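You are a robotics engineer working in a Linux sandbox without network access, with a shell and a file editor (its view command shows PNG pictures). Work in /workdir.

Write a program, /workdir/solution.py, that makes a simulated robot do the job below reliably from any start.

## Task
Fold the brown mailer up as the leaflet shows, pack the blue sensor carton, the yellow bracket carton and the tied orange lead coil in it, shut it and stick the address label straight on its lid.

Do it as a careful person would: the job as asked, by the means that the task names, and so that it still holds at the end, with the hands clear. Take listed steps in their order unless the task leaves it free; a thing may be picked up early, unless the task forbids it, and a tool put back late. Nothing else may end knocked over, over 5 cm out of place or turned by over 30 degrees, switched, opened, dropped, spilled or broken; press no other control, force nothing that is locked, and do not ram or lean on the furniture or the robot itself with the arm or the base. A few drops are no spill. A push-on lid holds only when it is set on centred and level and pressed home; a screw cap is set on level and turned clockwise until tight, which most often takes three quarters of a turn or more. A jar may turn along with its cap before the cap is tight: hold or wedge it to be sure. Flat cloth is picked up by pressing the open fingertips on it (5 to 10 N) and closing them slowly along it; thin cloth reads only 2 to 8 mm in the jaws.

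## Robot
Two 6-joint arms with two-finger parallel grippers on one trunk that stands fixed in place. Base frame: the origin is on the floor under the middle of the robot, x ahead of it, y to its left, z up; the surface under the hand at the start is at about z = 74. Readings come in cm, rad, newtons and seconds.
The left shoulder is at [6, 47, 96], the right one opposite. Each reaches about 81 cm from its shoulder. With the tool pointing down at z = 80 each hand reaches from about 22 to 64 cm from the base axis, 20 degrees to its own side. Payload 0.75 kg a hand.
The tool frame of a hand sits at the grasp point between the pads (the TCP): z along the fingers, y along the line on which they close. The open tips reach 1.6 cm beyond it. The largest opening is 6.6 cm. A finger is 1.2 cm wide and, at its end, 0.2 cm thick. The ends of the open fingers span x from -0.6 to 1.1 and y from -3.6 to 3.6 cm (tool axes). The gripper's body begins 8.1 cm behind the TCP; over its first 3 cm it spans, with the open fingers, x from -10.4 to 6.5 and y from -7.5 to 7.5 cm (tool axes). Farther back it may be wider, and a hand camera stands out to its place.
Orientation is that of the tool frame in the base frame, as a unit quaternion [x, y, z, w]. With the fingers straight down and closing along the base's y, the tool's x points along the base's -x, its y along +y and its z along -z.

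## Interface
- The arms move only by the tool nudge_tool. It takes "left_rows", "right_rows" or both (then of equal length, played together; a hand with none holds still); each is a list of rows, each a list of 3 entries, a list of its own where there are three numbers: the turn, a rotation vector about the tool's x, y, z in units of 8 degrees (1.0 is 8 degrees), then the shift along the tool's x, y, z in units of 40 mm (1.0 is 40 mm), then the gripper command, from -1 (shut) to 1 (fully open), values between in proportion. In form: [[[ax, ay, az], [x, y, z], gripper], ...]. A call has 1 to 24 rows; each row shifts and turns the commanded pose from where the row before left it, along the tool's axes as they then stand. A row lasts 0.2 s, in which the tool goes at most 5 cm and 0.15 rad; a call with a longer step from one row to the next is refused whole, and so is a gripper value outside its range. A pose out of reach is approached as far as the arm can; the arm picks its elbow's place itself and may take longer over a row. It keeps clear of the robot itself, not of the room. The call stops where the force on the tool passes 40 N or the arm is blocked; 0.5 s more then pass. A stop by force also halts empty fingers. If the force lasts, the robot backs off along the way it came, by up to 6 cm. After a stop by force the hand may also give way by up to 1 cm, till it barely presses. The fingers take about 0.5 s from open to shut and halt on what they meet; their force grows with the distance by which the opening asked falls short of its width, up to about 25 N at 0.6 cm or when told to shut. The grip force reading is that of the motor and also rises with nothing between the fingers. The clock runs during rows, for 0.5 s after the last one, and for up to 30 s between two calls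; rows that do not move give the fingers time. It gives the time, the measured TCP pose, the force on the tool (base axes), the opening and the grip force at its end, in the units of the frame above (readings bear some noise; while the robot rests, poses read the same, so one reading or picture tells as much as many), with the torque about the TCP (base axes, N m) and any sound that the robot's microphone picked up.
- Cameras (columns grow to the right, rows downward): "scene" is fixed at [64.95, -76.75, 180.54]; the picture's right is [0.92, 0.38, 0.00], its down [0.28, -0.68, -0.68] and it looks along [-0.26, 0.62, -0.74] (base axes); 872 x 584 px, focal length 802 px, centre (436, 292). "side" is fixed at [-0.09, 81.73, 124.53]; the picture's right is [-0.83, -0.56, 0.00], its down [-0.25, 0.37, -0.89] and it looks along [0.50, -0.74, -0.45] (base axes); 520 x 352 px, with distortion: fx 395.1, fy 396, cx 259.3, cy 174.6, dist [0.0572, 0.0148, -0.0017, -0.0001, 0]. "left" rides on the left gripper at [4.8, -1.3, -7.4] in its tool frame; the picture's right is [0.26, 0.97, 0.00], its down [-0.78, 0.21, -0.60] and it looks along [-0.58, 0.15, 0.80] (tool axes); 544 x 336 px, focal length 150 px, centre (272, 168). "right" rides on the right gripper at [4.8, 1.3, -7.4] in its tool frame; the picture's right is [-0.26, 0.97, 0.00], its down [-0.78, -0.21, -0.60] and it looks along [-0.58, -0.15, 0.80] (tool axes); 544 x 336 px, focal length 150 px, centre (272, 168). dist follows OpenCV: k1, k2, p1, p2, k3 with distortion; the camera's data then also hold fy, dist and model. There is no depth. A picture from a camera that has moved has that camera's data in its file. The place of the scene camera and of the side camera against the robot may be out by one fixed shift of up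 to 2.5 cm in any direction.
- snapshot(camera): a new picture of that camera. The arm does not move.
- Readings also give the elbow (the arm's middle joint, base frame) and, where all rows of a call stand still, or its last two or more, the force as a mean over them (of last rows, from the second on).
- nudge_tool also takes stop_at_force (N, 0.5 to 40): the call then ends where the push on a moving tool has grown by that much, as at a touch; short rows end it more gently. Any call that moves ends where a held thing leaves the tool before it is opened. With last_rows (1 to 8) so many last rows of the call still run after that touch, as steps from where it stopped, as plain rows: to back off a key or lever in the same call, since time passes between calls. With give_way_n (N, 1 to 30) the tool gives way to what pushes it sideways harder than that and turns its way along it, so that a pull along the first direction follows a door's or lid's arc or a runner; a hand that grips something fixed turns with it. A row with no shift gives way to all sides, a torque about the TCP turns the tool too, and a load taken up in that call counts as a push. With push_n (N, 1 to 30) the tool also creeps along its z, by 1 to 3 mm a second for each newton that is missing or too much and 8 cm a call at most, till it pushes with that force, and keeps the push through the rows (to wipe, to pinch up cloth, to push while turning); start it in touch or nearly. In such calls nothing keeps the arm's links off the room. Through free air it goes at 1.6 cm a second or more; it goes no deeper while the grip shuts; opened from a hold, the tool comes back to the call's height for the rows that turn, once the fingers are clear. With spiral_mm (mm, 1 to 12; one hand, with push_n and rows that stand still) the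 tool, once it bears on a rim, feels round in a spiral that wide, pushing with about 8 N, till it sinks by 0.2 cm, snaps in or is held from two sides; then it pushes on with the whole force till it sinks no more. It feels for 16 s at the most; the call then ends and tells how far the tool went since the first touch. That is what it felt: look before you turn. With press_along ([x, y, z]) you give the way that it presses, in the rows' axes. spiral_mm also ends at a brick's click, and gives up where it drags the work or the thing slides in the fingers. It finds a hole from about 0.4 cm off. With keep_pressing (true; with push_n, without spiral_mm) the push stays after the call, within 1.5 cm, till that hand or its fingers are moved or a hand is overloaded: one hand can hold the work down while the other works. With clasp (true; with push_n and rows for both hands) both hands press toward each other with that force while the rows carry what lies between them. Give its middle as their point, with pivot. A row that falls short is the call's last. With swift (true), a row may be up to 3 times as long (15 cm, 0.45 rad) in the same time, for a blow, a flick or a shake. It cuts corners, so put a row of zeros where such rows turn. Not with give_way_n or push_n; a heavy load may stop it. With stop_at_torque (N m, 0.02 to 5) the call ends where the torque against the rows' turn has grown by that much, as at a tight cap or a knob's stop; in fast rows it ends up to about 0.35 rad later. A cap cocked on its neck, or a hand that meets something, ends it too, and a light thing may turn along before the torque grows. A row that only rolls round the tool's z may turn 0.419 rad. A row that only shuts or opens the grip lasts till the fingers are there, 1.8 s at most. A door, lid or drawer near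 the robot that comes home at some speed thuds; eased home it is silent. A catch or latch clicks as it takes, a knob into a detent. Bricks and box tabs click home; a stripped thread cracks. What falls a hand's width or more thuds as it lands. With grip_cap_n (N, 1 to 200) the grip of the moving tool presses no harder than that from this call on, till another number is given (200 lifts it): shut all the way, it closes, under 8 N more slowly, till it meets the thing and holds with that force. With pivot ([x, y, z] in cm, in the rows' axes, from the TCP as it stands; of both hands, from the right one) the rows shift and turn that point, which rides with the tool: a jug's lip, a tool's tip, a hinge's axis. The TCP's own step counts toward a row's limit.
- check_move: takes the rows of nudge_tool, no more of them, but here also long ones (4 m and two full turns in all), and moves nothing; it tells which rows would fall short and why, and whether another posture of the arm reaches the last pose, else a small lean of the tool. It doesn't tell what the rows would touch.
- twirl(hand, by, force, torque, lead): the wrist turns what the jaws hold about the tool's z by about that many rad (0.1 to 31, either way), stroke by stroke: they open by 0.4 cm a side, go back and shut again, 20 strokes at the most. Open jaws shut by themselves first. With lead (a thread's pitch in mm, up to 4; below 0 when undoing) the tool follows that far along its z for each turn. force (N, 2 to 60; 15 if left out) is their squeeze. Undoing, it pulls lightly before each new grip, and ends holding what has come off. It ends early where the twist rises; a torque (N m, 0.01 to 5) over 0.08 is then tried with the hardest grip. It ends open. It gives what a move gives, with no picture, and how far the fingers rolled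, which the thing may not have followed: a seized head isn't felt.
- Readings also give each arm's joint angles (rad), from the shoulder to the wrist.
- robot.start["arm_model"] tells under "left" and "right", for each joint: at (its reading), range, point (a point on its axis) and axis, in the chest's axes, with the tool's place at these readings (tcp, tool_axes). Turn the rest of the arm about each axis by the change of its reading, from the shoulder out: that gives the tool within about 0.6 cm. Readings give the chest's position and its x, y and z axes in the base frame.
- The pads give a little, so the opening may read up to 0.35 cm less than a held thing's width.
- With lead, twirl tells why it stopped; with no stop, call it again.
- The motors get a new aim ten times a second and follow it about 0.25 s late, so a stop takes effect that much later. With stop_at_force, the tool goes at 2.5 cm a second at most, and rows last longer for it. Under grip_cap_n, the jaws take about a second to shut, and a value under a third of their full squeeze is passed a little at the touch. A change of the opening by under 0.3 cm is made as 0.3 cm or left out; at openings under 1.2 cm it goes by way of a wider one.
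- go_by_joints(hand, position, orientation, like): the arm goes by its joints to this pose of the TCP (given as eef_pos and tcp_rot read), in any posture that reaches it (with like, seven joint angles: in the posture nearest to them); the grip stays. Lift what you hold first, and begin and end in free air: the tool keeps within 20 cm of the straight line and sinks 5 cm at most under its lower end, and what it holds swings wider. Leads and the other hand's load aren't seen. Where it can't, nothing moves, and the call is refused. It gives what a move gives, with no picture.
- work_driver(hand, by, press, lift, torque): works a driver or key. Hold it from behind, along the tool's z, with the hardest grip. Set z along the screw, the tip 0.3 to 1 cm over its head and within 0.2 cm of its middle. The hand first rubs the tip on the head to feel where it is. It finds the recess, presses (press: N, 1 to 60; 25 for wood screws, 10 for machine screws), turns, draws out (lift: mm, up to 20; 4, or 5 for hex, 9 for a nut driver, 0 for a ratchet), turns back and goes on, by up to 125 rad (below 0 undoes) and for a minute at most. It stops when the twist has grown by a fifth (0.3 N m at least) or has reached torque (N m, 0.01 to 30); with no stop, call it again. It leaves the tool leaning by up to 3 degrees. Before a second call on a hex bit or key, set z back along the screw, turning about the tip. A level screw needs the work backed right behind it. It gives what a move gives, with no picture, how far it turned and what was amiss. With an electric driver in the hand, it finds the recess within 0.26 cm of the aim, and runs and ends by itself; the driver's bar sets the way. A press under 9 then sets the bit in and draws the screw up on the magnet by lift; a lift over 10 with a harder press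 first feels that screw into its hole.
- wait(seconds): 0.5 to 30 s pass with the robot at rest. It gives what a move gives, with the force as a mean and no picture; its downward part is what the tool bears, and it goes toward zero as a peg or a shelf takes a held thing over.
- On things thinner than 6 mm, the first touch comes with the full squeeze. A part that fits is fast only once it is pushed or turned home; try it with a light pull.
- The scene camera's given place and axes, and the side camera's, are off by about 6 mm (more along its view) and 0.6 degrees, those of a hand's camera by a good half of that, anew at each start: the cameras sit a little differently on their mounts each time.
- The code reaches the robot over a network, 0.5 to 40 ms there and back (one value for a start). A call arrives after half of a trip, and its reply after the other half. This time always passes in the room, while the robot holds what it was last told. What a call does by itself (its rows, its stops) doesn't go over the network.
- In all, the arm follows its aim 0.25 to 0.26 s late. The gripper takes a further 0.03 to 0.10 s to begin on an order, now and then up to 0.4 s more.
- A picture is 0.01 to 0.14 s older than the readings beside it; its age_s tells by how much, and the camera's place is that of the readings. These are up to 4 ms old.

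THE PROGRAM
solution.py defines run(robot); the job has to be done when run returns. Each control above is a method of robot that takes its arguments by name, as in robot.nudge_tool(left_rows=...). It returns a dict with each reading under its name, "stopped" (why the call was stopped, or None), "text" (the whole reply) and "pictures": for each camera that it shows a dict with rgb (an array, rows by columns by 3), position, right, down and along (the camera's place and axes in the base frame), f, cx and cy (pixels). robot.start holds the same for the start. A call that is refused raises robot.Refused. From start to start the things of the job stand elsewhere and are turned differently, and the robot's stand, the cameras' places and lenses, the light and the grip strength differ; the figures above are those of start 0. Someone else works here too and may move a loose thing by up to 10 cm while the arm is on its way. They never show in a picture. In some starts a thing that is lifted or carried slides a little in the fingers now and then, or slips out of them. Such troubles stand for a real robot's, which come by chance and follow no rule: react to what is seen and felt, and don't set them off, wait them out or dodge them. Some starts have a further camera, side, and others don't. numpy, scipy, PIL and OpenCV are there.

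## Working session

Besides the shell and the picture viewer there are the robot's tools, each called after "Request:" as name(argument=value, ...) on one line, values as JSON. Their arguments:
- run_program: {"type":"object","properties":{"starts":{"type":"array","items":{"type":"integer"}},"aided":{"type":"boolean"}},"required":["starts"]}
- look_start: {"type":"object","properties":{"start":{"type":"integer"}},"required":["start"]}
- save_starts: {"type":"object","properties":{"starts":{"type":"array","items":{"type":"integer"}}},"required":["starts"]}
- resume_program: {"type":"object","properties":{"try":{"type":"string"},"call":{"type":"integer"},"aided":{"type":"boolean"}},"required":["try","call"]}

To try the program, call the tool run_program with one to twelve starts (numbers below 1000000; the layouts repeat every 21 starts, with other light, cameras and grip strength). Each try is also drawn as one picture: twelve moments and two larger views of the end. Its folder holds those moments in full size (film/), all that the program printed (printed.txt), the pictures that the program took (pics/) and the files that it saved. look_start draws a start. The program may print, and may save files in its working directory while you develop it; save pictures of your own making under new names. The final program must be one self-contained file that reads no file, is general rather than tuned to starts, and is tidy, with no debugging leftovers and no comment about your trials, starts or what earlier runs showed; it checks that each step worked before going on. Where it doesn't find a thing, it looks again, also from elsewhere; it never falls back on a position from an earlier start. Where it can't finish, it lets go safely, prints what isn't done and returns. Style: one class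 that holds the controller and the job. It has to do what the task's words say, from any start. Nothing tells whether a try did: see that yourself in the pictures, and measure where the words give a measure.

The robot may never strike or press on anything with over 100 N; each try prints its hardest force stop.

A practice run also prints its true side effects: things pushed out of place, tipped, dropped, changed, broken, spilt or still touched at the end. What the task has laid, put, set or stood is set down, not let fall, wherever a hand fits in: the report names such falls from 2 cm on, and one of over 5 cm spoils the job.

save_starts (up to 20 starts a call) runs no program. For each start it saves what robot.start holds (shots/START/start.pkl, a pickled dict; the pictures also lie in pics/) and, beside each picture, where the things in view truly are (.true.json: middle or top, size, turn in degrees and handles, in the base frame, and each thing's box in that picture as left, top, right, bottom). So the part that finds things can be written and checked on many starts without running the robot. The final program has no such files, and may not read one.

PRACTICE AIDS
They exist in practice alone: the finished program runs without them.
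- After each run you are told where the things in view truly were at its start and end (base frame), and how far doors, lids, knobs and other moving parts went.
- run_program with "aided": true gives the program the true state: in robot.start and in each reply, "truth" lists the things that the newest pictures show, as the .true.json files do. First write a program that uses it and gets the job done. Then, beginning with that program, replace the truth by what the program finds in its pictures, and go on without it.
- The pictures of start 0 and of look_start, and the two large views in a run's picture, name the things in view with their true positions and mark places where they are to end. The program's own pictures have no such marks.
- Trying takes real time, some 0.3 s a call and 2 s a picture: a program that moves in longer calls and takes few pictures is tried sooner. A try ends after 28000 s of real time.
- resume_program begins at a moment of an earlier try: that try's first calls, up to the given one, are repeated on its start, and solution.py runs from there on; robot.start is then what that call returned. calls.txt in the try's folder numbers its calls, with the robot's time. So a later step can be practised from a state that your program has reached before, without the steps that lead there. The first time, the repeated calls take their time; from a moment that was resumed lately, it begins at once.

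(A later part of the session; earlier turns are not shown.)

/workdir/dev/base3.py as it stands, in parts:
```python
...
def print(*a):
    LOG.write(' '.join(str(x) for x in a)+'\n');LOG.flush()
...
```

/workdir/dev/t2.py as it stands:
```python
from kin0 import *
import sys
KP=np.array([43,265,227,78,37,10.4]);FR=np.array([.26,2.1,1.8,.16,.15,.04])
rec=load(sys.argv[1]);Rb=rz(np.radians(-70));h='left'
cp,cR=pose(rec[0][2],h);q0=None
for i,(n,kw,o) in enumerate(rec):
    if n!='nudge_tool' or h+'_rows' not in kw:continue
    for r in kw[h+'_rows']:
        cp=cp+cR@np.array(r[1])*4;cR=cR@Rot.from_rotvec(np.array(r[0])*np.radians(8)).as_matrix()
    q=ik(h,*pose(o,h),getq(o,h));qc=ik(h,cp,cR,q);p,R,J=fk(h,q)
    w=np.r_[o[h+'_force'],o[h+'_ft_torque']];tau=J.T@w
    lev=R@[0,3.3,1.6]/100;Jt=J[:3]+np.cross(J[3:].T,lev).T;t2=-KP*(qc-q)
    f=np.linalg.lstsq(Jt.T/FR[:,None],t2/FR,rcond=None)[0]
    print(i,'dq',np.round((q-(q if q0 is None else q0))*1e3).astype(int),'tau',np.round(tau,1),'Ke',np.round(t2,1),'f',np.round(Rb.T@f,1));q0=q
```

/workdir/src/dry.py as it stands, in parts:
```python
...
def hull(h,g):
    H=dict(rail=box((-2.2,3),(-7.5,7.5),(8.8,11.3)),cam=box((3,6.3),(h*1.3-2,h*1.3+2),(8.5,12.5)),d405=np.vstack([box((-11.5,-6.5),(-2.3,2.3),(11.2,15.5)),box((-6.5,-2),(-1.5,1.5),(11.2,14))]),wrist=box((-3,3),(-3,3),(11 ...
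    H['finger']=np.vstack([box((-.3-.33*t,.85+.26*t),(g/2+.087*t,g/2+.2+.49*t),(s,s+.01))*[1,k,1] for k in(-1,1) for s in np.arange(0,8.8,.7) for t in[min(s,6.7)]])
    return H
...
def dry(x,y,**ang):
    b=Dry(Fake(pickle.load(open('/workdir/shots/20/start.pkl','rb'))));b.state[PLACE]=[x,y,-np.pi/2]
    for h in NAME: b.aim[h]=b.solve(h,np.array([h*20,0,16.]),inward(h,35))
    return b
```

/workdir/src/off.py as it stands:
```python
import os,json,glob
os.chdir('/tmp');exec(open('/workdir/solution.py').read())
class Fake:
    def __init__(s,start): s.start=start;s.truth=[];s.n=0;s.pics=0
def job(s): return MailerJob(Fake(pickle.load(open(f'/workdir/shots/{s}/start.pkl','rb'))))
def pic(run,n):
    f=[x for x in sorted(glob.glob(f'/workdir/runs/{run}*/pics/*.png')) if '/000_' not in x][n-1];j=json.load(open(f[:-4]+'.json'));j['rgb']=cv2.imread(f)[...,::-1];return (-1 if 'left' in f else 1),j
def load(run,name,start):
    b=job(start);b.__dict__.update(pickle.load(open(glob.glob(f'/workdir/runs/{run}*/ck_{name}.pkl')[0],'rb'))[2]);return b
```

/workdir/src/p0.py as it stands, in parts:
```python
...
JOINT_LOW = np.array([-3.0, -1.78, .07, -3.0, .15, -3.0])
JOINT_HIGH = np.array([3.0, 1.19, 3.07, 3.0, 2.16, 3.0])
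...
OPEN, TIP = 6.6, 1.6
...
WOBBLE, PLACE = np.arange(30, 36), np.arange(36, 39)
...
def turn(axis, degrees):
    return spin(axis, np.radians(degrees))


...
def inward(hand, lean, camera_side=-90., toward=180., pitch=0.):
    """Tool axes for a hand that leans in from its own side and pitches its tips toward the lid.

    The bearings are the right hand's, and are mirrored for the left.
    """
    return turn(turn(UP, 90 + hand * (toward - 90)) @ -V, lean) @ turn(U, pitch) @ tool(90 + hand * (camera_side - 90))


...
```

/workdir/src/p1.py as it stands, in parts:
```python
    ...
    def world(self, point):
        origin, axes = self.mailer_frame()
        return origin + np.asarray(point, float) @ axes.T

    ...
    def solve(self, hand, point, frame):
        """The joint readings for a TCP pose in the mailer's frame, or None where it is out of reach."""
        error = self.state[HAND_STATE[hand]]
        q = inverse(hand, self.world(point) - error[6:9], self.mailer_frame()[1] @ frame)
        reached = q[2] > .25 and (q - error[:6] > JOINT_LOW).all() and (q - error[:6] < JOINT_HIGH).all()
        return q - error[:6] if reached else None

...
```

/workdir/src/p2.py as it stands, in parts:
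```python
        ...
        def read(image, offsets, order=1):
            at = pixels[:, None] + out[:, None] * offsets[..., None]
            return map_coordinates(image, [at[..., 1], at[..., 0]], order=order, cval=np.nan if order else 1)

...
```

```bash
cd /workdir; cat src/p3.py; cat src/x2.py; cat src/dev.py; cat src/mk.py
```

```text
    # ------------------------------------------------------------------ basic skills

    def calibrate(self):
        """Look at the flat blank from several postures, to learn where the hands truly are."""
        for u, v, distance, side, lean in ((13, 6, 20, 90, 5), (14, 8, 20, 0, 10), (6, 8, 16, -90, 25), (2, 0, 20, -90, 45)):
            self.move({hand: self.gaze([hand * u, v, 0], distance, inward(hand, lean, side)) for hand in NAME})
            for hand in NAME:
                view = self.snap(hand)
                self.sight_fingertips(view)
                self.absorb(view)

    def land(self, hand, p, finger=0):
        """Lower a fingertip from just above p until something bears it."""
        for depth in (.4, .8, 1.2, 1.6):
            self.go(hand, np.subtract(p, depth * UP), finger=finger, step=.4, free=False)
            if self.tip(hand, finger)[2] > p[2] - depth + .2:
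                break
        self.rep('land', hand, finger=finger)  #D
        self.settle(hand)

    def hold(self, hand, u, v, frame, gap, force=22.):
        """Pin the card to the bench with the fingertips."""
        self.move({hand: [dict(p=[u, v, max(self.tip(hand)[2], 7)], R=frame, gap=gap), dict(p=[u, v, 2.5]),
                          dict(p=[u, v, 1], step=.8)]})
        self.land(hand, [u, v, CARD])
        self.go(hand, F=-force * UP, rows=2)

    def rise(self, *hands, height=9.):
        """Ease off, and draw the tools back along themselves to that height."""
        ways = {}
        for hand in hands:
            self.settle(hand)
            tip, along = self.tip(hand), self.pose(hand)[1][:, 2]
            ways[hand] = [dict(F=[0, 0, 0], rows=2), dict(p=tip + along * min((height - tip[2]) / min(along[2], -.5), 0))]
        self.move(ways)

    def glide(self, hand, spot, frame, gap):
        """Bring the outer fingertip inward just over the bench until the card's edge at that spot stops it."""
        out, spot = hand * U, np.array([*spot, 0.])
        way = dict(finger=-hand, gap=gap, R=frame)
        self.move({hand: [dict(way, p=spot + 2.4 * out + 4 * UP), dict(way, p=spot + 2.4 * out + .7 * UP, step=1.2)]})
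        self.land(hand, spot + 2.4 * out, -hand)
        spot[2], correction = self.tip(hand, -hand)[2], np.zeros(3)
        for ahead, height in ((2., .3), (1.4, .18), (.8, .08), (-.7, -.03)):
            goal = spot + ahead * out + height * UP
            self.go(hand, goal + correction, finger=-hand, step=.5, free=False)
            correction += (goal - self.tip(hand, -hand)) * [0, 1, 1]
            self.rep('glide', hand, finger=-hand)  #D
        self.settle(hand)
        return self.tip(hand, -hand)[2] < spot[2] + .2

    def poke(self, hand, length, force=7.):
        """Raise a flat flap by its free edge: push toward its crease and carry the edge up by friction."""
        out, hold = hand * U, self.force[-hand] * UP
        hinge = self.tip(hand, -hand) - length * out
        for _ in range(3):
            self.settle(hand)
            arm = self.tip(hand, -hand) - hinge
            now, radius = np.arctan2(arm[2], arm @ out), np.hypot(arm[2], arm @ out)
            self.log('   lever %.0f r %.1f' % (np.degrees(now), radius), self.tip(hand, -hand), self.felt(hand).round())  #D
            if now > .7 or radius < length - .9:
                break
            ways = [dict(F=-force * out - 2 * UP, rows=2)] if now < .05 else []
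            for angle in np.linspace(now, min(now + .5, .92), 6)[1:]:
                ray, round_ = np.cos(angle) * out + np.sin(angle) * UP, np.cos(angle) * UP - np.sin(angle) * out
                ways.append(dict(p=hinge + radius * ray, finger=-hand, F=1.5 * round_ - force * ray))
            self.move({hand: ways, -hand: [dict(F=hold + .6 * force * out, rows=2), dict(rows=len(ways) - 1)]}, free=False)
        self.settle(hand)
        self.move({hand: [dict(F=[0, 0, 0], rows=2), dict(p=hinge + (length + 1.3) * out + 2.5 * UP, finger=-hand, step=1.5)],
                   -hand: [dict(F=hold, rows=2), dict(rows=2)]}, free=False)
        return hinge

    def from_base(self, way):
        """A way point given in the base frame, with z above the bench, in the mailer's frame."""
        axes = self.mailer_frame()[1]
        return {key: self.local(np.add(value, BENCH_Z * UP)) if key == 'p' else axes.T @ value if key in 'RF' else value
                for key, value in way.items()}

    def drag(self, x, y, spots):
        """One stroke: slide and turn the blank toward its working place under a fingertip of each hand."""
        origin, axes = self.mailer_frame()
        swing = np.clip(wrap(-np.pi / 2 - self.state[PLACE[2]]), -1.1, 1.1)
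        pivot, goal = self.world(4 * V), np.array([x + 4, y, BENCH_Z])
        arms = self.world(spots) - pivot
        paths = np.array([pivot + arms] + [goal + arms @ spin(UP, a).T for a in np.linspace(0, swing, 5)]) - BENCH_Z * UP
        nearest = max(self.bench_edge + 3, 25)
        cost = 5 * np.maximum(nearest - paths[..., 0].min(0), 0) + np.maximum(paths[..., 0].max(0) - 45, 0)
        chosen = {hand: ((-hand * paths[..., 1]).min(0) - cost - .1 * np.abs(paths[-1, :, 0] - x)).argmax() for hand in NAME}
        frames = {hand: axes.T @ tool(180, 6, hand * 105) for hand in NAME}
        self.move({hand: dict(p=spots[chosen[hand]] + 8 * UP, R=frames[hand], gap=0) for hand in NAME})
        for hand in NAME:
            self.hold(hand, *spots[chosen[hand]][:2], frames[hand], 0, 7)
        ways = {}
        for hand in NAME:
            path = paths[:, chosen[hand]] + self.tip(hand)[2] * UP
            ways[hand] = [self.from_base(dict(p=a + (b - a) * t, F=-7 * UP + 2.5 * unit(b - a + 1e-6) - hand * V))
                          for a, b, parts in zip(path, path[1:], [1 + int(np.linalg.norm(goal - pivot) / 1.5)] + [1 + int(3 * abs(swing))] * 4)
                          for t in np.arange(1, parts + 1) / parts if np.linalg.norm(b - a) > .1 or b is not path[-1]]
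        self.move(ways, step=4, free=False)
        self.rep('dragged', LEFT, RIGHT)  #D
        self.rise(*NAME)
        self.state[PLACE] = [*(goal - spin(UP, swing) @ axes @ (4 * V))[:2], self.state[PLACE[2]] + swing]
        self.expect(shift=.7 + .08 * np.linalg.norm(goal - pivot) + abs(swing), yaw=2 + 5 * abs(swing))

    def inspect(self, hand, target, lean=40., distance=13.):
        self.move({hand: self.gaze(target, distance, inward(hand, lean))})
        return self.look(hand)

    # ------------------------------------------------------------------ walls and ears

    @staticmethod
    def round_wall(end, u, radius, angle):
        """A point that has turned with the front (-1) or back (+1) wall, at that radius from its crease."""
        return np.array([u, end * (5.65 + radius * np.cos(np.radians(angle))), CARD / 2 + radius * np.sin(np.radians(angle))])

    def crank_wall(self, end):
        """Stand the left ear of the front (-1) or back (+1) wall up, pinch it, and crank the wall upright by it."""
        if not self.glide(LEFT, (-14, end * 7.9), inward(LEFT, 20), 3.5):
            return False
        root = self.poke(LEFT, 5)[0]
        lean, pitch, sweep = (12, -35, 86) if end > 0 else (40, 22, 63)
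        under = [dict(p=[root - out, end * 7.9, z], R=inward(LEFT, 42 + t * (lean - 42), pitch=t * pitch), finger=1)
                 for out, z, t in ((6, .55, 0), (4.4, .55, 0), (3.2, 1.1, 0), (2, 2, .3), (.2 + 2.8 * np.tan(np.radians(lean)), 2.8, 1))]
        self.move({LEFT: under + [dict(gap=0, finger=1, rows=4), dict(rows=2)]}, step=1, free=False)
        self.rep('pinch', LEFT)  #D
        self.peek('pinched')  #D
        self.settle(LEFT)
        hinge = np.array([0, end * 5.65, CARD / 2])
        arm, frame = self.tip(LEFT) - hinge, self.pose(LEFT)[1]
        arc = [dict(p=hinge + turn(U, end * a) @ arm + a / 400 * UP, R=turn(U, end * a) @ frame) for a in np.linspace(0, sweep, 13)]
        self.move({LEFT: arc[1:]}, free=False)
        self.rep('cranked', LEFT)  #D
        self.peek('cranked')  #D
        away = arc[6]['p'] - 7 * arc[6]['R'][:, 2] - 2 * U
        self.move({LEFT: arc[-2:5:-1] + [dict(gap=3, rows=3), dict(p=away)]}, free=False)
        return True

    def crease_back(self):
        """Push the half raised back wall and lid down over the floor, with the shut left fingers as a peg from the side."""
        def peg(u, angle):
            point = self.round_wall(1, u, 11, angle)
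            return dict(p=point, R=inward(LEFT, min(45 + 6 * point[2], 64), -15), gap=0)

        arc = [peg(-6.6, a) for a in (*range(25, 170, 15), 173.5)]
        self.move({LEFT: [peg(-17, 25), peg(-15, 11), peg(-6.6, 11)]}, step=2)
        self.move({LEFT: arc[:7]}, step=1.5, free=False)  #D
        self.peek('over1')  #D
        self.move({LEFT: arc[7:]}, step=1.5, free=False)
        self.rep('over', LEFT)  #D
        self.peek('over')  #D
        self.move({LEFT: arc[-2:1:-1] + [dict(p=arc[2]['p'] - 10 * U + 2 * UP)]}, step=2.5, free=False)

    def crease_front(self):
        """Push the half raised front wall down over the floor."""
        frame = tool(-115, 32, 65)
        self.move({LEFT: [dict(p=[-14, -9, 10], R=frame, gap=0), dict(p=[4.5, -12, 8]), dict(p=[4.5, -12, 1.3], step=2)]})
        arc = [self.round_wall(-1, 4.5, 4.5, a) for a in (*range(40, 170, 15), 172)]
        self.move({LEFT: [dict(p=p) for p in [[4.5, -10.4, 1.7]] + arc] + [dict(F=-6 * UP, rows=2)]}, step=1.2, free=False)
        self.rep('front', LEFT)  #D
        self.peek('front')  #D
        self.move({LEFT: [dict(p=p, F=[0, 0, 0]) for p in arc[-2:1:-1]] + [dict(p=[4.5, -9.5, 8]), dict(p=[-12, -9.5, 11])]})

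    def fold_ear(self, hand, end):
        """Push an ear in round its upright crease, far enough that it springs back to nearly square."""
        def beside(radius, angle):
            a = np.radians(angle)
            return [hand * (9 + radius * np.cos(a)), end * (5.65 - radius * np.sin(a)), 2.3]

        frame = inward(hand, 52, -105, 168 if end > 0 else 180)
        self.move({hand: [dict(p=[hand * 17, end * 8.5, 5], R=frame, gap=0), dict(p=beside(4, -35), step=2)]})
        arc = [beside(r, a) for r, a in ((3.5, -10), (3.4, 15), (3.5, 40), (3.7, 65), (3.9, 90), (4.1, 112), (4.3, 132), (4.4, 148))]
        self.move({hand: [dict(p=p, rows=2) for p in arc]}, free=False)
        self.rep('ear', hand)  #D
        self.peek('ear')  #D
        self.move({hand: [dict(p=arc[-3]), dict(p=[hand * 12, end * 2.2, 2.6]), dict(p=[hand * 17, end * 2.2, 5])]}, step=2)
FLAPS=np.array([[s*18.5,v,0.] for s in NAME for v in (-2,)])
def flap_hold(b,hand):
    b.go(hand,[hand*19,-2,12],inward(hand,12,180),gap=OPEN);b.hold(hand,hand*18.5,0,inward(hand,12,180),OPEN,22)
def overview(b,*hands):
    b.move({h:b.gaze([h*9,-4,2],15,inward(h,40)) for h in hands});return b.look(*hands)
def floor_hold(b):
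    R=inward(RIGHT,0,90,pitch=10*(b.state[PLACE[0]]>37));b.go(RIGHT,[9,-2,12],R,gap=OPEN);b.hold(RIGHT,5.6,-1.5,R,OPEN)
def need(b,n,a):
    assert b.angle(n)>a,n
def experiment(b):
    floor_hold(b);b.expect(shift=.2,yaw=1);b.inspect(LEFT,[-10,5,0])
    assert b.crank_wall(1)
    b.expect({'back':38,('back ear',LEFT):40},shift=.5,yaw=2);b.rise(RIGHT,height=13);overview(b,LEFT,RIGHT);b.ck('b90');need(b,'back',30)
    b.drag(35,6,FLAPS);overview(b,LEFT,RIGHT);flap_hold(b,RIGHT);b.ck('b90s')
    b.crease_back();b.expect({'back':87,('wing',LEFT):10,('back ear',LEFT):10},shift=.5,yaw=2);b.expect({'lid':0},8);b.rise(RIGHT);overview(b,LEFT,RIGHT);b.ck('back');b.peek();need(b,'back',75)
    b.drag(42,6,FLAPS);overview(b,LEFT,RIGHT);b.ck('at42')
    floor_hold(b);b.expect(shift=.2,yaw=1);b.inspect(LEFT,[-10,-7,0])
    assert b.crank_wall(-1)
    b.expect({'front':28,('front ear',LEFT):40},shift=.5,yaw=2);b.rise(RIGHT,height=13);overview(b,LEFT,RIGHT);b.ck('f90');need(b,'front',20)
    flap_hold(b,RIGHT)
    b.crease_front();b.expect({'front':87,('front ear',LEFT):10},shift=.5,yaw=2);overview(b,LEFT);b.ck('front');need(b,'front',75)
    for end,n in((1,'back ear'),(-1,'front ear')):
        b.fold_ear(LEFT,end);b.expect({(n,LEFT):76},shift=.3,yaw=1);b.expect({'back':b.angle('back'),'front':b.angle('front')},6)
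    overview(b,LEFT);b.ck('ears');b.peek()

    # dev harness
    def log(self,*a):
        with open('log.txt','a') as f: f.write(' '.join(str(x) for x in a)+'\n')
    def heard(self):
        s=[v for k,v in self.last.items() if 'sound' in k or 'hear' in k]
        if s: self.log('   SOUND',self.robot.n,s)
    def short(self,n): return n if isinstance(n,str) else n[0].replace('front ','f').replace('back ','b')+'LR'[n[1]>0]
    def true_state(self):
        th={t['name']:t for t in self.robot.truth};m=th.get('brown mailer');ang={}
        for n in CREASE:
            k=n if isinstance(n,str) else NAME[n[1]]+' '+n[0]
            k=k.replace('outer','outer wall').replace('inner','inner wall').replace('ridge','wall top').replace('wing','lid wing').replace('tuck','tuck flap')
            if k in('front','back'):k+=' wall'
            if 'brown mailer '+k in th: ang[n]=th['brown mailer '+k]['now']
        return m,ang
    def tell(self,tag=''):
        m,ang=self.true_state()
        if m: self.log(f' #{self.robot.n} pic{self.robot.pics} {tag} TRUE',m['centre'][:2],m['yaw'],'tilt %s'%m['tilt'] if m['tilt'] else '',' '.join(f'{self.short(n)}={a:.0f}' for n,a in ang.items() if abs(a)>1.5))
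    def peek(self,tag='',cam='scene'):
        self.robot.snapshot(camera=cam);self.tell(tag)
    def seen(self,view,state,miss,fits):
        m,ang=self.true_state();im=cv2.resize(np.ascontiguousarray(view['rgb'][...,::-1]),None,fx=2,fy=2,interpolation=cv2.INTER_CUBIC)
        for P,c in zip(self.dbg,((0,0,255),(0,255,0))):
            for p in P: cv2.circle(im,tuple(int(x) for x in np.clip(p*2+1,-99,2000)),1,c,-1)
        os.makedirs('fit',exist_ok=True);cv2.imwrite('fit/%03d.jpg'%self.robot.pics,im)
        e=state[PLACE]*[1,1,180/np.pi]
        self.log(f' look pic{self.robot.pics} {NAME[view["hand"]][0]}','ok' if fits else 'BAD',len(miss),'%.2f'%(np.median(np.abs(miss)) if len(miss) else 9),e.round(1),('err %s'%(e-[*m['centre'][:2],m['yaw']]).round(1)) if m else '',
            ' '.join(f'{self.short(n)}={np.degrees(state[i]):.0f}'+(f'({ang[n]:.0f})' if n in ang else '') for n,i in CREASE.items() if abs(state[i])>.06 or abs(ang.get(n,0))>3))
    def rep(self,tag,*hands,finger=0):
        for h in hands:
            self.log(f'  {self.robot.n} t={self.last["time"]:.0f} {tag} {NAME[h][0]} tip',self.tip(h,finger).round(1),'err',(self.pose(h)[0]-self.pose(h,self.aim[h])[0]).round(1),'F',self.felt(h).round(0),'gap',self.opening(h),self.last[NAME[h]+'_finger_force'])
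    def cheat(self):
        m,ang=self.true_state();self.state[PLACE]=[*m['centre'][:2],np.radians(m['yaw'])]
    def ck(self,name):
        d={k:v for k,v in self.__dict__.items() if k not in('robot','last','dbg')}
        pickle.dump((self.robot.n,self.robot.pics,d),open(f'ck_{name}.pkl','wb'));self.log('== ck',name,self.robot.n,'t=%.0f'%self.last['time'])

import os,pickle,base64,zlib,traceback
np.set_printoptions(precision=2,suppress=True,linewidth=200)
class Rec:
    def __init__(s,r):
        s._r=r;s.start=r.start;s.Refused=r.Refused;s._f=open('rec.pkl','wb');s.n=0;s.pics=0;s.truth=r.start.get('truth',[])
    def __getattr__(s,n):
        def f(**kw):
            out=getattr(s._r,n)(**kw);s.n+=1
            if out.get('pictures'): s.pics+=1;s.truth=out.get('truth',[])
            pickle.dump((s.n,n,kw,{k:v for k,v in out.items() if k!='pictures'}),s._f);s._f.flush();return out
        return f
def run(robot):
    r=Rec(robot)
    if RESUME:
        b=MailerJob.__new__(MailerJob);r.n,r.pics,d=pickle.loads(zlib.decompress(base64.b64decode(RESUME)));b.__dict__.update(d);b.robot=r
        b.last=robot.start if 'left_eef_pos' in robot.start else r.wait(seconds=.5)
    else: b=MailerJob(r)
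    try: experiment(b)
    except Exception: b.log('EXC',*[l.strip() for l in traceback.format_exc().split('\n') if 'File' in l or 'Error' in l or 'Refused' in l][1:])
    b.log('end t=%.0f calls %d'%(b.last['time'],r.n))
# mk.py exp.py [run_prefix ckname]
import sys,glob,base64,zlib,pickle
src=''.join(open(f).read() for f in sorted(glob.glob('/workdir/src/p[0-9].py')))+open('/workdir/src/dev.py').read()
res=''
if len(sys.argv)>2:
    f=glob.glob(f'/workdir/runs/{sys.argv[2]}*/ck_{sys.argv[3]}.pkl')[0];raw=open(f,'rb').read();res=base64.b64encode(zlib.compress(raw)).decode();print(f,'call',pickle.loads(raw)[0])
open('/workdir/solution.py','w').write(src+f'RESUME={res!r}\n'+open(sys.argv[1]).read())
compile(open('/workdir/solution.py').read(),'s','exec')
```

```bash
cd /workdir; ls runs runs/027* runs/026*; cat L; cat sheet.py; cat src/dry.py src/t2.py; cat shots/20/*.true.json 2>/dev/null | head -50; ls shots/20 shots/20/*; nproc
```

```text
runs:
003_start2
004_start17
005_start17
006_start17
007_start17
007_start7
008_start17
009_start17
010_start17
011_start17
012_start17
013_start17
014_start17
015_start17
016_start17
017_start17
018_start20
019_start20
020_start20
021_start20
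022_start20
023_start20
024_start20
025_start20
026_start20
027_start20

runs/026_start20:
calls.txt
ck_b90.pkl
ck_b90s.pkl
ck_back.pkl
film
film.png
fit
log.txt
pics
printed.txt
rec.pkl
solution.py

runs/027_start20:
calls.txt
film
film.png
log.txt
pics
printed.txt
rec.pkl
solution.py
#!/bin/bash
d=$(ls -d /workdir/runs/* | tail -1); echo $d; cat $d/log.txt
import sys,glob,cv2,numpy as np
# sheet.py run cam cols scale [crop x0,y0,x1,y1 | -] [from to]
run,cam,cols,sc=sys.argv[1],sys.argv[2],int(sys.argv[3]),float(sys.argv[4])
d=sorted(glob.glob(f'/workdir/runs/*'))[-1] if run=='last' else glob.glob(f'/workdir/runs/{run}*')[0]
fs=[f for f in sorted(glob.glob(d+'/pics/*.png')) if any(f.endswith('_'+c+'.png') for c in cam.split(','))]
num=lambda f:int(f.split('/')[-1].split('_')[0])
fs.sort(key=num)
if len(sys.argv)>6:
    if ',' in sys.argv[6]: fs=[f for f in fs if num(f) in map(int,sys.argv[6].split(','))]
    else: fs=[f for f in fs if int(sys.argv[6])<=num(f)<=(int(sys.argv[7]) if len(sys.argv)>7 else 1e9)]
else: fs=[f for f in fs if num(f)>0]
ims=[]
for f in fs:
    im=cv2.imread(f)
    if len(sys.argv)>5 and sys.argv[5]!='-':
        x0,y0,x1,y1=map(int,sys.argv[5].split(','));im=im[y0:y1,x0:x1]
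    im=cv2.resize(im,None,fx=sc,fy=sc,interpolation=cv2.INTER_AREA if sc<1 else cv2.INTER_CUBIC)
    if ims and im.shape!=ims[0].shape: im=cv2.resize(im,ims[0].shape[1::-1],interpolation=cv2.INTER_AREA)
    im=(255*(im/255.)**0.8).astype('u1')
    cv2.putText(im,f.split('/')[-1][:-4],(3,13),0,.45,(0,255,255),1);ims.append(im)
while len(ims)%cols: ims.append(ims[0]*0)
cv2.imwrite('/workdir/v/s.png',np.vstack([np.hstack(ims[i:i+cols]) for i in range(0,len(ims),cols)]))
print(d,len(fs))
exec(open('/workdir/src/off.py').read())
import sys
from scipy.spatial import cKDTree
def box(x,y,s): 
    g=[np.linspace(a,b,int((b-a)/.8)+2) for a,b in(x,y,s)];P=np.array(np.meshgrid(*g)).reshape(3,-1).T;P[:,2]=1.6-P[:,2];return P
def hull(h,g):
    H=dict(rail=box((-2.2,3),(-7.5,7.5),(8.8,11.3)),cam=box((3,6.3),(h*1.3-2,h*1.3+2),(8.5,12.5)),d405=np.vstack([box((-11.5,-6.5),(-2.3,2.3),(11.2,15.5)),box((-6.5,-2),(-1.5,1.5),(11.2,14))]),wrist=box((-3,3),(-3,3),(11.3,24)))
    H['finger']=np.vstack([box((-.3-.33*t,.85+.26*t),(g/2+.087*t,g/2+.2+.49*t),(s,s+.01))*[1,k,1] for k in(-1,1) for s in np.arange(0,8.8,.7) for t in[min(s,6.7)]])
    return H
class Dry(MailerJob):
    skip=()
    def log(s,*a):
        if a[0]=='unreachable': print(a[0],a[1],a[2].get('p'),a[3],np.degrees(a[4]).round())
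    def peek(s,*a): pass
    def ck(s,n): pass
    def look(s,*h): return len(h)
    def joints(s,h): return s.aim[h] if h in s.aim else MailerJob.joints(s,h)
    def opening(s,h): return s.gap.get(h,6.6)
    def land(s,h,p,finger=0): s.go(h,p,finger=finger)
    def cloud(s,h,q,g):
        p,R=s.pose(h,q);return {k:s.world(p+v@R.T) for k,v in hull(h,g).items()}
    def move(s,ways,step=3.,free=True,**o):
        T={h:s.trace(h,w if isinstance(w,list) else [w],step) for h,w in ways.items()};N=max(map(len,T.values()));worst={}
        pts={}
        for n,(F,sh) in s.panels(s.state).items():
            O=np.array(PANELS[n][3],'f4');G=np.mgrid[O[:,0].min():O[:,0].max()+.01:.4,O[:,1].min():O[:,1].max()+.01:.4].reshape(2,-1).T
            G=G[[cv2.pointPolygonTest(O,(float(a),float(b)),False)>=0 for a,b in G]] if n not in CACHE else CACHE[n];CACHE[n]=G;pts[n]=cKDTree(G@F[:,:2].T+sh)
        def w(k,d): worst[k]=min(worst.get(k,9),d)
        for i in range(N):
            C={h:s.cloud(h,*(T[h][((i+1)*len(T[h])-1)//N][:2] if h in T else (s.aim[h],s.gap[h]))) for h in NAME}
            for h in T:
                q=T[h][((i+1)*len(T[h])-1)//N][0];mg=np.minimum(q-JOINT_LOW,JOINT_HIGH-q);w((NAME[h][0],'limit%d'%(mg.argmin()+1)),mg.min()*5);other=cKDTree(np.vstack(list(C[-h].values())))
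                for k,P in C[h].items():
                    w((NAME[h][0],k,'hand'),other.query(P,distance_upper_bound=3)[0].min()-.5)
                    w((NAME[h][0],k,'plate'),np.maximum(P[:,0]-17.3,P[:,2]-83.3).min())
                    w((NAME[h][0],k,'block'),np.maximum(P[:,1]+25,P[:,2]-81.8).min())
                    if k!='finger': w((NAME[h][0],k,'table'),P[:,2].min()-74.3)
                    for n,t in pts.items():
                        if k!='finger' or (free and n not in('floor',) and t.data[:,2].max()>75): w((NAME[h][0],k,s.short(n)),t.query(P,distance_upper_bound=3)[0].min()-.4)
        for h,t in T.items(): s.aim[h],s.gap[h],s.force[h]=t[-1]
        bad={' '.join(k):round(float(d),1) for k,d in worst.items() if d<.6}
        f=sys._getframe(1);names=[]
        while f and len(names)<3 and f.f_code.co_name!='<module>': names.append(f'{f.f_code.co_name}:{f.f_lineno}');f=f.f_back
        if bad and not names[0].startswith(('go','land','rise')): print('<'.join(names),bad)
        return True
CACHE={}
def dry(x,y,**ang):
    b=Dry(Fake(pickle.load(open('/workdir/shots/20/start.pkl','rb'))));b.state[PLACE]=[x,y,-np.pi/2]
    for h in NAME: b.aim[h]=b.solve(h,np.array([h*20,0,16.]),inward(h,35))
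    return b
exec(open('/workdir/src/dry.py').read())
b=dry(31,6);b.bench_edge=20
try: experiment(b)
except RuntimeError as e: print(traceback.format_exc()[-500:])
shots/20/start.pkl

shots/20:
pics
start.pkl

shots/20/pics:
000_left.json
000_left.png
000_left.true.json
000_right.json
000_right.png
000_right.true.json
000_scene.json
000_scene.png
000_scene.true.json
000_side.json
000_side.png
000_side.true.json
2
```

View /workdir/start0/pics/000_scene.png

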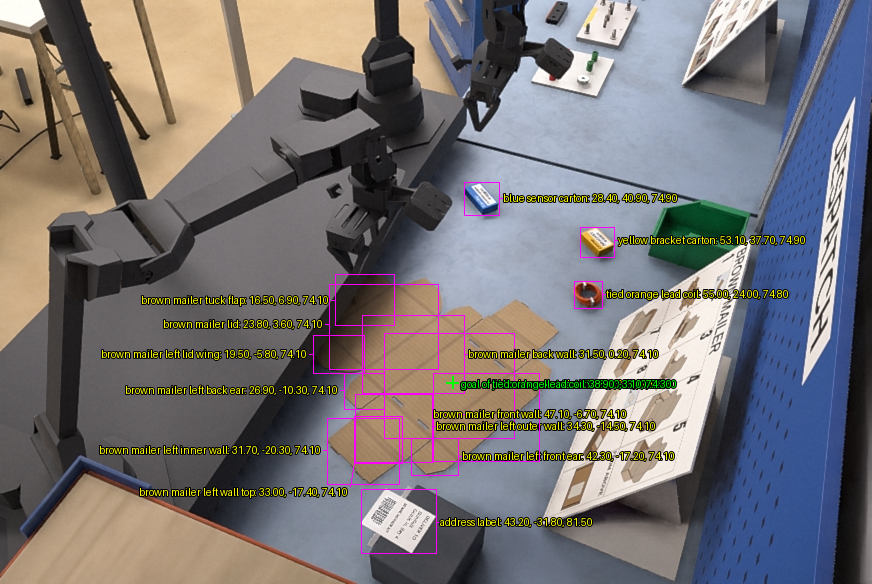

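```bash
cd /workdir; python3 - <<'E'
import json
t=json.load(open('shots/20/pics/000_scene.true.json'))
t=t if isinstance(t,list) else t.get('things',t)
for x in t:
    if any(k in x['name'] for k in('left back ear','left inner','label','coil','back wall','goal')) or x['name']=='brown mailer': print(x)
E
cat src/off.py; cat runs/026*/log.txt | cut -c1-200 | head -60
```

```text
{'name': 'brown mailer', 'centre': [31.3, 0.2, 74.1], 'size': [18.6, 11.3, 0.3], 'yaw': -87.0, 'tilt': 0, 'foot_top_z': [74.0, 74.3], 'box': [409, 289, 500, 359]}
{'name': 'tied orange lead coil', 'centre': [64.7, 34.0, 74.8], 'size': [5.2, 5.2, 1.7], 'yaw': -112.0, 'tilt': 0, 'foot_top_z': [74.0, 75.7], 'box': [227, 322, 251, 339]}
{'name': 'address label', 'centre': [27.2, -33.1, 81.5], 'size': [6.0, 8.0, 0.0], 'yaw': -118.0, 'tilt': 0, 'foot_top_z': [81.5, 81.6], 'box': [542, 221, 580, 247]}
{'name': 'brown mailer back wall', 'centre': [39.8, 0.7, 74.1], 'moves': 'turns', 'axis': [0.06, -1.0, 0.0], 'pivot': [36.9, 0.6, 74.1], 'now': -0.0, 'shut_open': [90.0, 0.0], 'box': [389, 280, 459, 334]}
{'name': 'brown mailer left back ear', 'centre': [39.0, 12.2, 74.1], 'handles': [[38.5, 14.1, 74.1]], 'moves': 'turns', 'axis': [1.0, 0.06, 0.0], 'pivot': [39.4, 9.7, 74.1], 'now': 0.0, 'shut_open': [90.0, 0.0], 'box': [380, 323, 408, 347]}
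import os,json,glob
os.chdir('/tmp');exec(open('/workdir/solution.py').read())
class Fake:
    def __init__(s,start): s.start=start;s.truth=[];s.n=0;s.pics=0
def job(s): return MailerJob(Fake(pickle.load(open(f'/workdir/shots/{s}/start.pkl','rb'))))
def pic(run,n):
    f=[x for x in sorted(glob.glob(f'/workdir/runs/{run}*/pics/*.png')) if '/000_' not in x][n-1];j=json.load(open(f[:-4]+'.json'));j['rgb']=cv2.imread(f)[...,::-1];return (-1 if 'left' in f else 1),j
def load(run,name,start):
    b=job(start);b.__dict__.update(pickle.load(open(glob.glob(f'/workdir/runs/{run}*/ck_{name}.pkl')[0],'rb'))[2]);return b
  33 t=43 land r tip [ 5.5 -1.4 -0.1] err [-0.1  0.1  0.4] F [ 7. -4.  7.] gap 6.58 0.2
 look pic11 l ok 178 0.25 [ 30.9   5.4 -91.5] err [-0.1 -0.2 -0.5] 
  38 t=49 land l tip [-16.4   8.3  -0.1] err [0.1 0.4 0.3] F [-6. -7. 11.] gap 3.54 1.1
  39 t=50 glide l tip [-16.3   7.9  -0.1] err [-0.3  0.  -0.3] F [ 1.  3. -2.] gap 3.51 0.0
  40 t=51 glide l tip [-15.6   7.9   0.3] err [-0.1  0.  -0.1] F [-1. -1. -2.] gap 3.51 0.1
  41 t=52 glide l tip [-15.    8.1   0.1] err [-0.2  0.2  0. ] F [-2. -4.  2.] gap 3.51 0.0
  42 t=53 glide l tip [-13.9   8.   -0.1] err [-0.6  0.4  0. ] F [-6. -4.  5.] gap 3.54 1.3
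   lever 0 r 5.0 [-13.93   8.05  -0.07] [-6. -4.  5.]
   lever 25 r 5.0 [-13.48   8.07   2.03] [-11.   1.   0.]
   lever 50 r 5.1 [-12.22   8.1    3.85] [-9. -0.  6.]
  46 t=63 pinch l tip [-9.4  8.   2.7] err [ 0.3  0.1 -0.1] F [6. 7. 0.] gap 0.18 33.1
 #47 pic12 pinched TRUE [31.0, 5.6] -91.0  bearL=77
  48 t=66 cranked l tip [-9.2  3.1  2.9] err [ 0.2 -0.2  0. ] F [ 0. -5.  4.] gap 0.18 32.7
 #49 pic13 cranked TRUE [30.9, 5.6] -90.0  back=82 bearL=76
 look pic14 l ok 201 0.25 [ 30.8   5.5 -91.1] err [-0.2 -0.1 -0.1] back=33 bearL=39(41)
 look pic15 r ok 178 0.25 [ 30.8   5.5 -91.1] err [-0.2 -0.1 -0.1] back=33 bearL=40(41)
== ck b90 55 t=78
  58 t=82 land l tip [-18.5  -1.9   0.1] err [0.  0.1 0.2] F [-3. -3. 10.] gap 0.0 25.8
  62 t=86 land r tip [18.6 -1.8 -0. ] err [0.1 0.2 0.5] F [ 9. -4. 13.] gap 0.0 25.2
  64 t=89 dragged l tip [-19.4   1.8   0.2] err [-0.3 -0.1  0. ] F [-1.  3.  8.] gap 0.0 26.3
  64 t=89 dragged r tip [18.5  2.9 -0.1] err [ 0.5  0.3 -0. ] F [ 2. -5.  8.] gap 0.0 25.9
 look pic16 l ok 198 0.50 [ 34.5   6.1 -90.3] err [ 0.1 -0.  -0.3] back=33 bearL=40(40)
 look pic17 r ok 174 0.50 [ 34.4   6.  -90.3] err [ 0.  -0.1 -0.3] back=32 bearL=40(40)
  72 t=100 land r tip [18.2  0.2  0. ] err [-0.3  0.1  0.5] F [ 2.  0. 14.] gap 6.58 0.1
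== ck b90s 73 t=101
 #76 pic18 over1 TRUE [34.0, 6.2] -89.0  back=31 bearL=44 wingL=-2
  77 t=111 over l tip [-6.7 -4.9  1. ] err [-0.1  0.4 -0.4] F [-1. -1. -3.] gap 0.0 24.7
 #78 pic19 over TRUE [34.0, 6.2] -89.0  bearL=44
 look pic20 l ok 199 0.25 [ 33.8   6.1 -89.1] err [-0.2 -0.1 -0.1] back=33 lid=-4 bearL=42(44)
 look pic21 r ok 182 0.25 [ 33.8   6.  -89.2] err [-0.2 -0.2 -0.2] back=33 lid=-4 bearL=42(44)
== ck back 83 t=121
 #84 pic22  TRUE [34.0, 6.2] -89.0  bearL=44
EXC File "solution.py", line 766, in experiment File "solution.py", line 760, in need AssertionError: back
end t=121 calls 84
```

```bash
cd /workdir/src; cat > t4.py <<'E'
exec(open('/workdir/src/dry.py').read())
H=hull(-1,0);HP={k:v[::3] for k,v in H.items()}
def pose(end,th,e,pitch,side,h=-1,r=2.3,d=2.7):
    hinge=np.array([0,end*5.65,.15]);Rw=turn(U,end*th)
    p=np.array([h*(9+d*np.cos(np.radians(e))),end*(5.65+r),.15+d*np.sin(np.radians(e))])
    return hinge+Rw@(p-hinge),Rw@inward(h,90-e,side,pitch=pitch)
def margin(b,end,th,e,pitch,side,h=-1):
    p,R=pose(end,th,e,pitch,side,h);q=b.solve(h,p-R[:,2]*TIP,R)
    if q is None: return -9,None,'ik'
    mg=np.minimum(q-JOINT_LOW,JOINT_HIGH-q);m={'j%d'%(mg.argmin()+1):mg.min()*10}
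    for k,v in HP.items():
        P=b.world(p-R[:,2]*TIP+v@R.T)
        m[k+'plate']=np.maximum(P[:,0]-17.3,P[:,2]-83.3).min()
        m[k+'table']=P[:,2].min()-74.3+(1 if k=='finger' else 0)
    k=min(m,key=m.get);return m[k],q,k
import sys
end=int(sys.argv[1]);x=float(sys.argv[2]);side=float(sys.argv[3]);pitch=float(sys.argv[4])
b=dry(x,6)
print('end',end,'x',x,'side',side,'pitch',pitch)
E=range(90,-80,-15)
print('    ',' '.join('%9d'%e for e in E))
for th in (0,20,40,60,80,100,120,140,160,175):
    row=[margin(b,end,th,e,pitch,side) for e in E]
    print('%4d'%th,' '.join('%9s'%('.' if q is None else ('%s%.0f'%(k[0]+k[-5:-4] if k[0]!='j' else k,m) if m<1.2 else '[%d]'%np.degrees(q[5]))) for m,q,k in row))
E
python3 t4.py 1 35 -90 -35; python3 t4.py 1 35 90 -40;  python3 t4.py -1 41 -90 35; python3 t4.py -1 41 90 35
```

```text
end 1 x 35.0 side -90.0 pitch -35.0
            90        75        60        45        30        15         0       -15       -30       -45       -60       -75
   0       j20     [-18]      [-2]       rt1      rt-2         .         .         .         .         .         .         .
  20     [-34]     [-15]       [6]      [28]       rt1      rt-2      rt-6         .         .         .         .         .
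  40     [-47]     [-21]      [15]      [46]      [66]      rt-0      rt-3         .         .         .         .         .
  60     [-83]       j51         .      [89]      [98]     [103]       rt0      rt-1         .         .         .         .
  80    [-134]    [-152]         .     [162]     [147]     [138]     [131]     [128]       ct1       ct0         .         .
 100      wp-1      wp-1      ct-0         .         .         .       j61     [153]     [145]     [141]     [140]       j20
 120      ct-5         .      ct-5      ct-4      ct-3      ct-1       ct0         .       j60     [156]     [149]     [146]
 140         .         .         .         .         .      rt-5      rt-3       rt0    [-148]         .     [157]     [145]
 160         .         .         .         .         .      rt-8      rt-5      rt-2       rt1    [-108]         .     [124]
 175         .         .         .         .         .         .      rt-7      rt-4      rt-2       j40       j41       j51
end 1 x 35.0 side 90.0 pitch -40.0
            90        75        60        45        30        15         0       -15       -30       -45       -60       -75
   0         .       j21         .       rt0      rt-3         .         .         .         .         .         .         .
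  20     [147]       j61         .    [-154]       rt1      rt-2         .         .         .         .         .         .
  40     [137]     [161]       j61    [-140]    [-120]       rt0      rt-2         .         .         .         .         .
  60     [107]     [132]       j51    [-110]     [-93]     [-84]      dt-1      dt-3      dt-5         .         .         .
  80      [54]      [39]       [7]     [-25]     [-42]       dt1       dt0      dt-1      dt-1      dt-2         .         .
 100      dt-3      dt-3      dt-2         .      dt-1      dt-1       dt0       dt1     [-37]     [-40]     [-40]       j21
 120      dt-9      dt-9      dt-8      dt-7         .      dt-3      dt-1       [7]     [-12]     [-25]     [-32]     [-34]
 140         .         .         .     dt-11         .      dt-5      rt-1       rt1      [36]       [3]     [-26]     [-39]
 160         .         .         .         .         .      rt-7      rt-5      rt-2       rt1      [88]         .     [-74]
 175         .         .         .         .         .         .      rt-7      rt-5      rt-2         .     [148]    [-151]
end -1 x 41.0 side -90.0 pitch 35.0
            90        75        60        45        30        15         0       -15       -30       -45       -60       -75
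   0    [-121]    [-161]     [145]         .         .      rt-5      rt-8         .         .         .         .         .
  20     [-71]     [-69]         .      [84]       rt1      rt-2      rt-5      rt-8         .         .         .         .
  40     [-43]     [-37]     [-20]      [12]      [42]       rt0      dt-2      dt-6         .         .         .         .
  60     [-32]     [-32]     [-27]     [-17]      [-1]       dt1      dt-2      dt-4         .      dt-8      dt-9     dt-10
  80       j21     [-34]     [-35]       dt1       dt0      dt-0      dt-1      dt-2      dt-3      dt-3      dt-4      dt-4
 100         .         .      dt-4      dt-3      dt-3      dt-2      dt-1      dt-0       dt0         .      dp-2      dp-3
 120         .         .         .         .      dt-6      dt-4      dt-2       dt1     [-70]     [-74]         .       j51
 140         .         .         .         .         .      dt-6      dt-2       rt0    [-105]    [-126]    [-162]     [154]
 160         .         .         .         .         .         .      rt-5      rt-2       rt1    [-146]       j60     [164]
 175         .         .         .         .         .         .         .      rt-4      rt-2    [-156]         .     [164]
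end -1 x 41.0 side 90.0 pitch 35.0
            90        75        60        45        30        15         0       -15       -30       -45       -60       -75
   0      dp-2      dp-2      dp-3         .         .      rt-5      rt-8         .         .         .         .         .
  20     [108]     [110]         .       dp1       dp0      rt-2      rt-5      rt-8         .         .         .         .
  40     [136]     [142]     [159]       j61    [-137]       rt0      rt-3      rt-5         .         .         .         .
  60     [147]     [147]     [152]     [162]         .    [-161]       ct0      ct-1         .      wp-5         .         .
  80       j21     [145]     [144]     [146]     [152]     [162]         .         .       j60         .         .      wp-2
 100         .         .       ct0       ct0       ct1     [136]     [141]     [148]     [157]         .         .    [-155]
 120         .         .         .         .      rt-2      rt-1       rt0     [112]     [109]     [105]         .       j51
 140         .         .         .         .         .      rt-5      rt-3      rt-0      [74]      [53]      [17]     [-25]
 160         .         .         .         .         .         .      rt-6      rt-2       rt1      [33]       [9]     [-15]
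 175         .         .         .         .         .         .         .      rt-4      rt-1      [23]       [4]     [-15]
```

```bash
cd /workdir/src; sed -i '/^import sys$/,$d' t4.py; cat > t5.py <<'E'
exec(open('/workdir/src/t4.py').read())
def best(end,x0,x1,side,pitch,emin,thmax,h=-1):
    TH=np.arange(0,thmax+1,10);E=np.arange(90,emin-1,-7.5);b=dry(x0,6);prev=None
    for th in TH:
        b.state[PLACE[0]]=np.interp(th,[50,80],[x0,x1])
        cur=[]
        for j,e in enumerate(E):
            m,q,k=margin(b,end,th,e,pitch,side,h)
            if q is None: cur.append((-9,None,[]));continue
            m=min(m,3)+.001*min(m,6)
            if prev is None: cur.append((m,q,[(e,k,m)]) if e>=45 else (-9,None,[]));continue
            c=[(min(m,p[0])+1e-3*m-2e-3*(jj-j)**2,q,p[2]+[(e,k,m)]) for jj,p in enumerate(prev) if p[1] is not None and abs(jj-j)<=3 and np.abs(p[1]-q).max()<.6]
            cur.append(max(c,key=lambda t:t[0]) if c else (-9,None,[]))
        if max(c[0] for c in cur)<-5: print(end,side,pitch,'dead at',th);return
        prev=cur
    r=max(prev,key=lambda t:t[0]);w=min(r[2],key=lambda t:t[2])
    print(end,x0,side,pitch,'m %.1f'%w[2],w[1],'@',TH[r[2].index(w)],[int(t[0]) for t in r[2]])
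for p in(-28,-35,-45): best(1,31,41,-90,p,-90,170)
for p in(-45,-52): best(1,31,41,90,p,-90,170)
for s in(-90,90):
  for p in(28,35,45,52): best(-1,41,41,s,p,-90,170)
E
time python3 t5.py; python3 -c "
import pickle;s=pickle.load(open('/workdir/shots/20/start.pkl','rb'));print([(j['range']) for j in s['arm_model']['left']['joints']] if 'joints' in s['arm_model']['left'] else s['arm_model']['left'])"
```

```text
1 31 -90 -28 m 0.9 camtable @ 90 [67, 60, 52, 45, 37, 30, 22, 7, 7, -7, -22, -37, -45, -52, -60, -67, -67, -67]
1 31 -90 -35 m 2.2 camtable @ 90 [67, 60, 52, 45, 37, 30, 22, 7, 7, -7, -22, -37, -45, -52, -60, -67, -75, -82]
1 31 -90 -45 m 1.4 j2 @ 0 [75, 67, 60, 52, 45, 37, 30, 22, 15, 0, -15, -30, -45, -60, -67, -75, -82, -90]
1 31 90 -45 m -0.3 railtable @ 0 [45, 45, 45, 45, 37, 30, 22, 15, 7, 0, -7, -15, -22, -22, -22, -30, -37, -37]
1 31 90 -52 m -1.1 railtable @ 0 [45, 45, 37, 30, 22, 15, 7, 0, -7, -22, -37, -45, -52, -60, -67, -75, -82, -90]
-1 41 -90 28 m -2.7 d405table @ 90 [45, 30, 22, 15, 7, 7, 7, 7, 7, 0, -7, -15, -22, -30, -37, -45, -45, -45]
-1 41 -90 35 m -0.8 d405table @ 90 [90, 90, 82, 75, 60, 45, 22, 7, 7, 0, -7, -15, -22, -30, -37, -45, -45, -45]
-1 41 -90 45 m 1.5 railtable @ 170 [90, 90, 90, 82, 75, 60, 37, 15, 7, 0, -7, -15, -22, -30, -37, -45, -45, -45]
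-1 41 -90 52 m 0.9 railtable @ 170 [90, 90, 90, 82, 75, 67, 60, 45, 30, 15, 0, -7, -15, -22, -30, -37, -45, -45]
-1 41 90 28 m -0.3 d405plate @ 0 [90, 90, 82, 75, 67, 60, 52, 45, 30, 15, 0, -7, -15, -22, -30, -37, -45, -45]
-1 41 90 35 m -1.5 d405plate @ 0 [90, 90, 82, 75, 67, 60, 52, 45, 30, 15, 0, -7, -15, -22, -30, -37, -45, -45]
-1 41 90 45 m -3.3 d405plate @ 0 [82, 82, 82, 75, 67, 60, 52, 45, 30, 15, 0, -7, -15, -22, -30, -37, -45, -45]
-1 41 90 52 m -3.5 d405plate @ 0 [82, 82, 82, 82, 75, 67, 60, 52, 37, 22, 7, 0, -7, -15, -22, -30, -37, -37]
{'at': [0.24225, 0.15027, 0.0, 1.56155, 0.0007, 1.45089, 0.23789], 'range': [[-3.05433, 3.05433], [-1.81514, 1.22173], [0.0, 0.0], [0.03491, 3.10669], [-3.05433, 3.05433], [-1.8326, 2.19911], [-3.05433, 3.05433]], 'point': [[6.0, 47.0, -4.8], [6.0, 47.0, 0.0], [6.0, 47.0, 0.0], [16.08, 44.51, 28.77], [35.3, 39.76, 25.96], [44.91, 37.39, 24.56], [44.7, 37.43, 14.08]], 'axis': [[0.0, 0.0, -1.0], [0.2398, 0.9708, 0.0], [0.0, 0.0, 0.0], [0.2398, 0.9708, 0.0], [-0.9612, 0.2374, 0.1405], [0.2397, 0.9708, -0.0008], [0.0207, -0.0043, 0.9998]], 'slides': [False, False, False, False, False, False, False], 'tcp': [44.51, 37.47, 4.58], 'tool_axes': [[-0.9998, 0.0034, 0.0199], [0.0035, 1.0, 0.0043], [-0.0199, 0.0043, -0.9998]]}
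real	0m1.820s
user	0m1.840s
sys	0m0.051s
```

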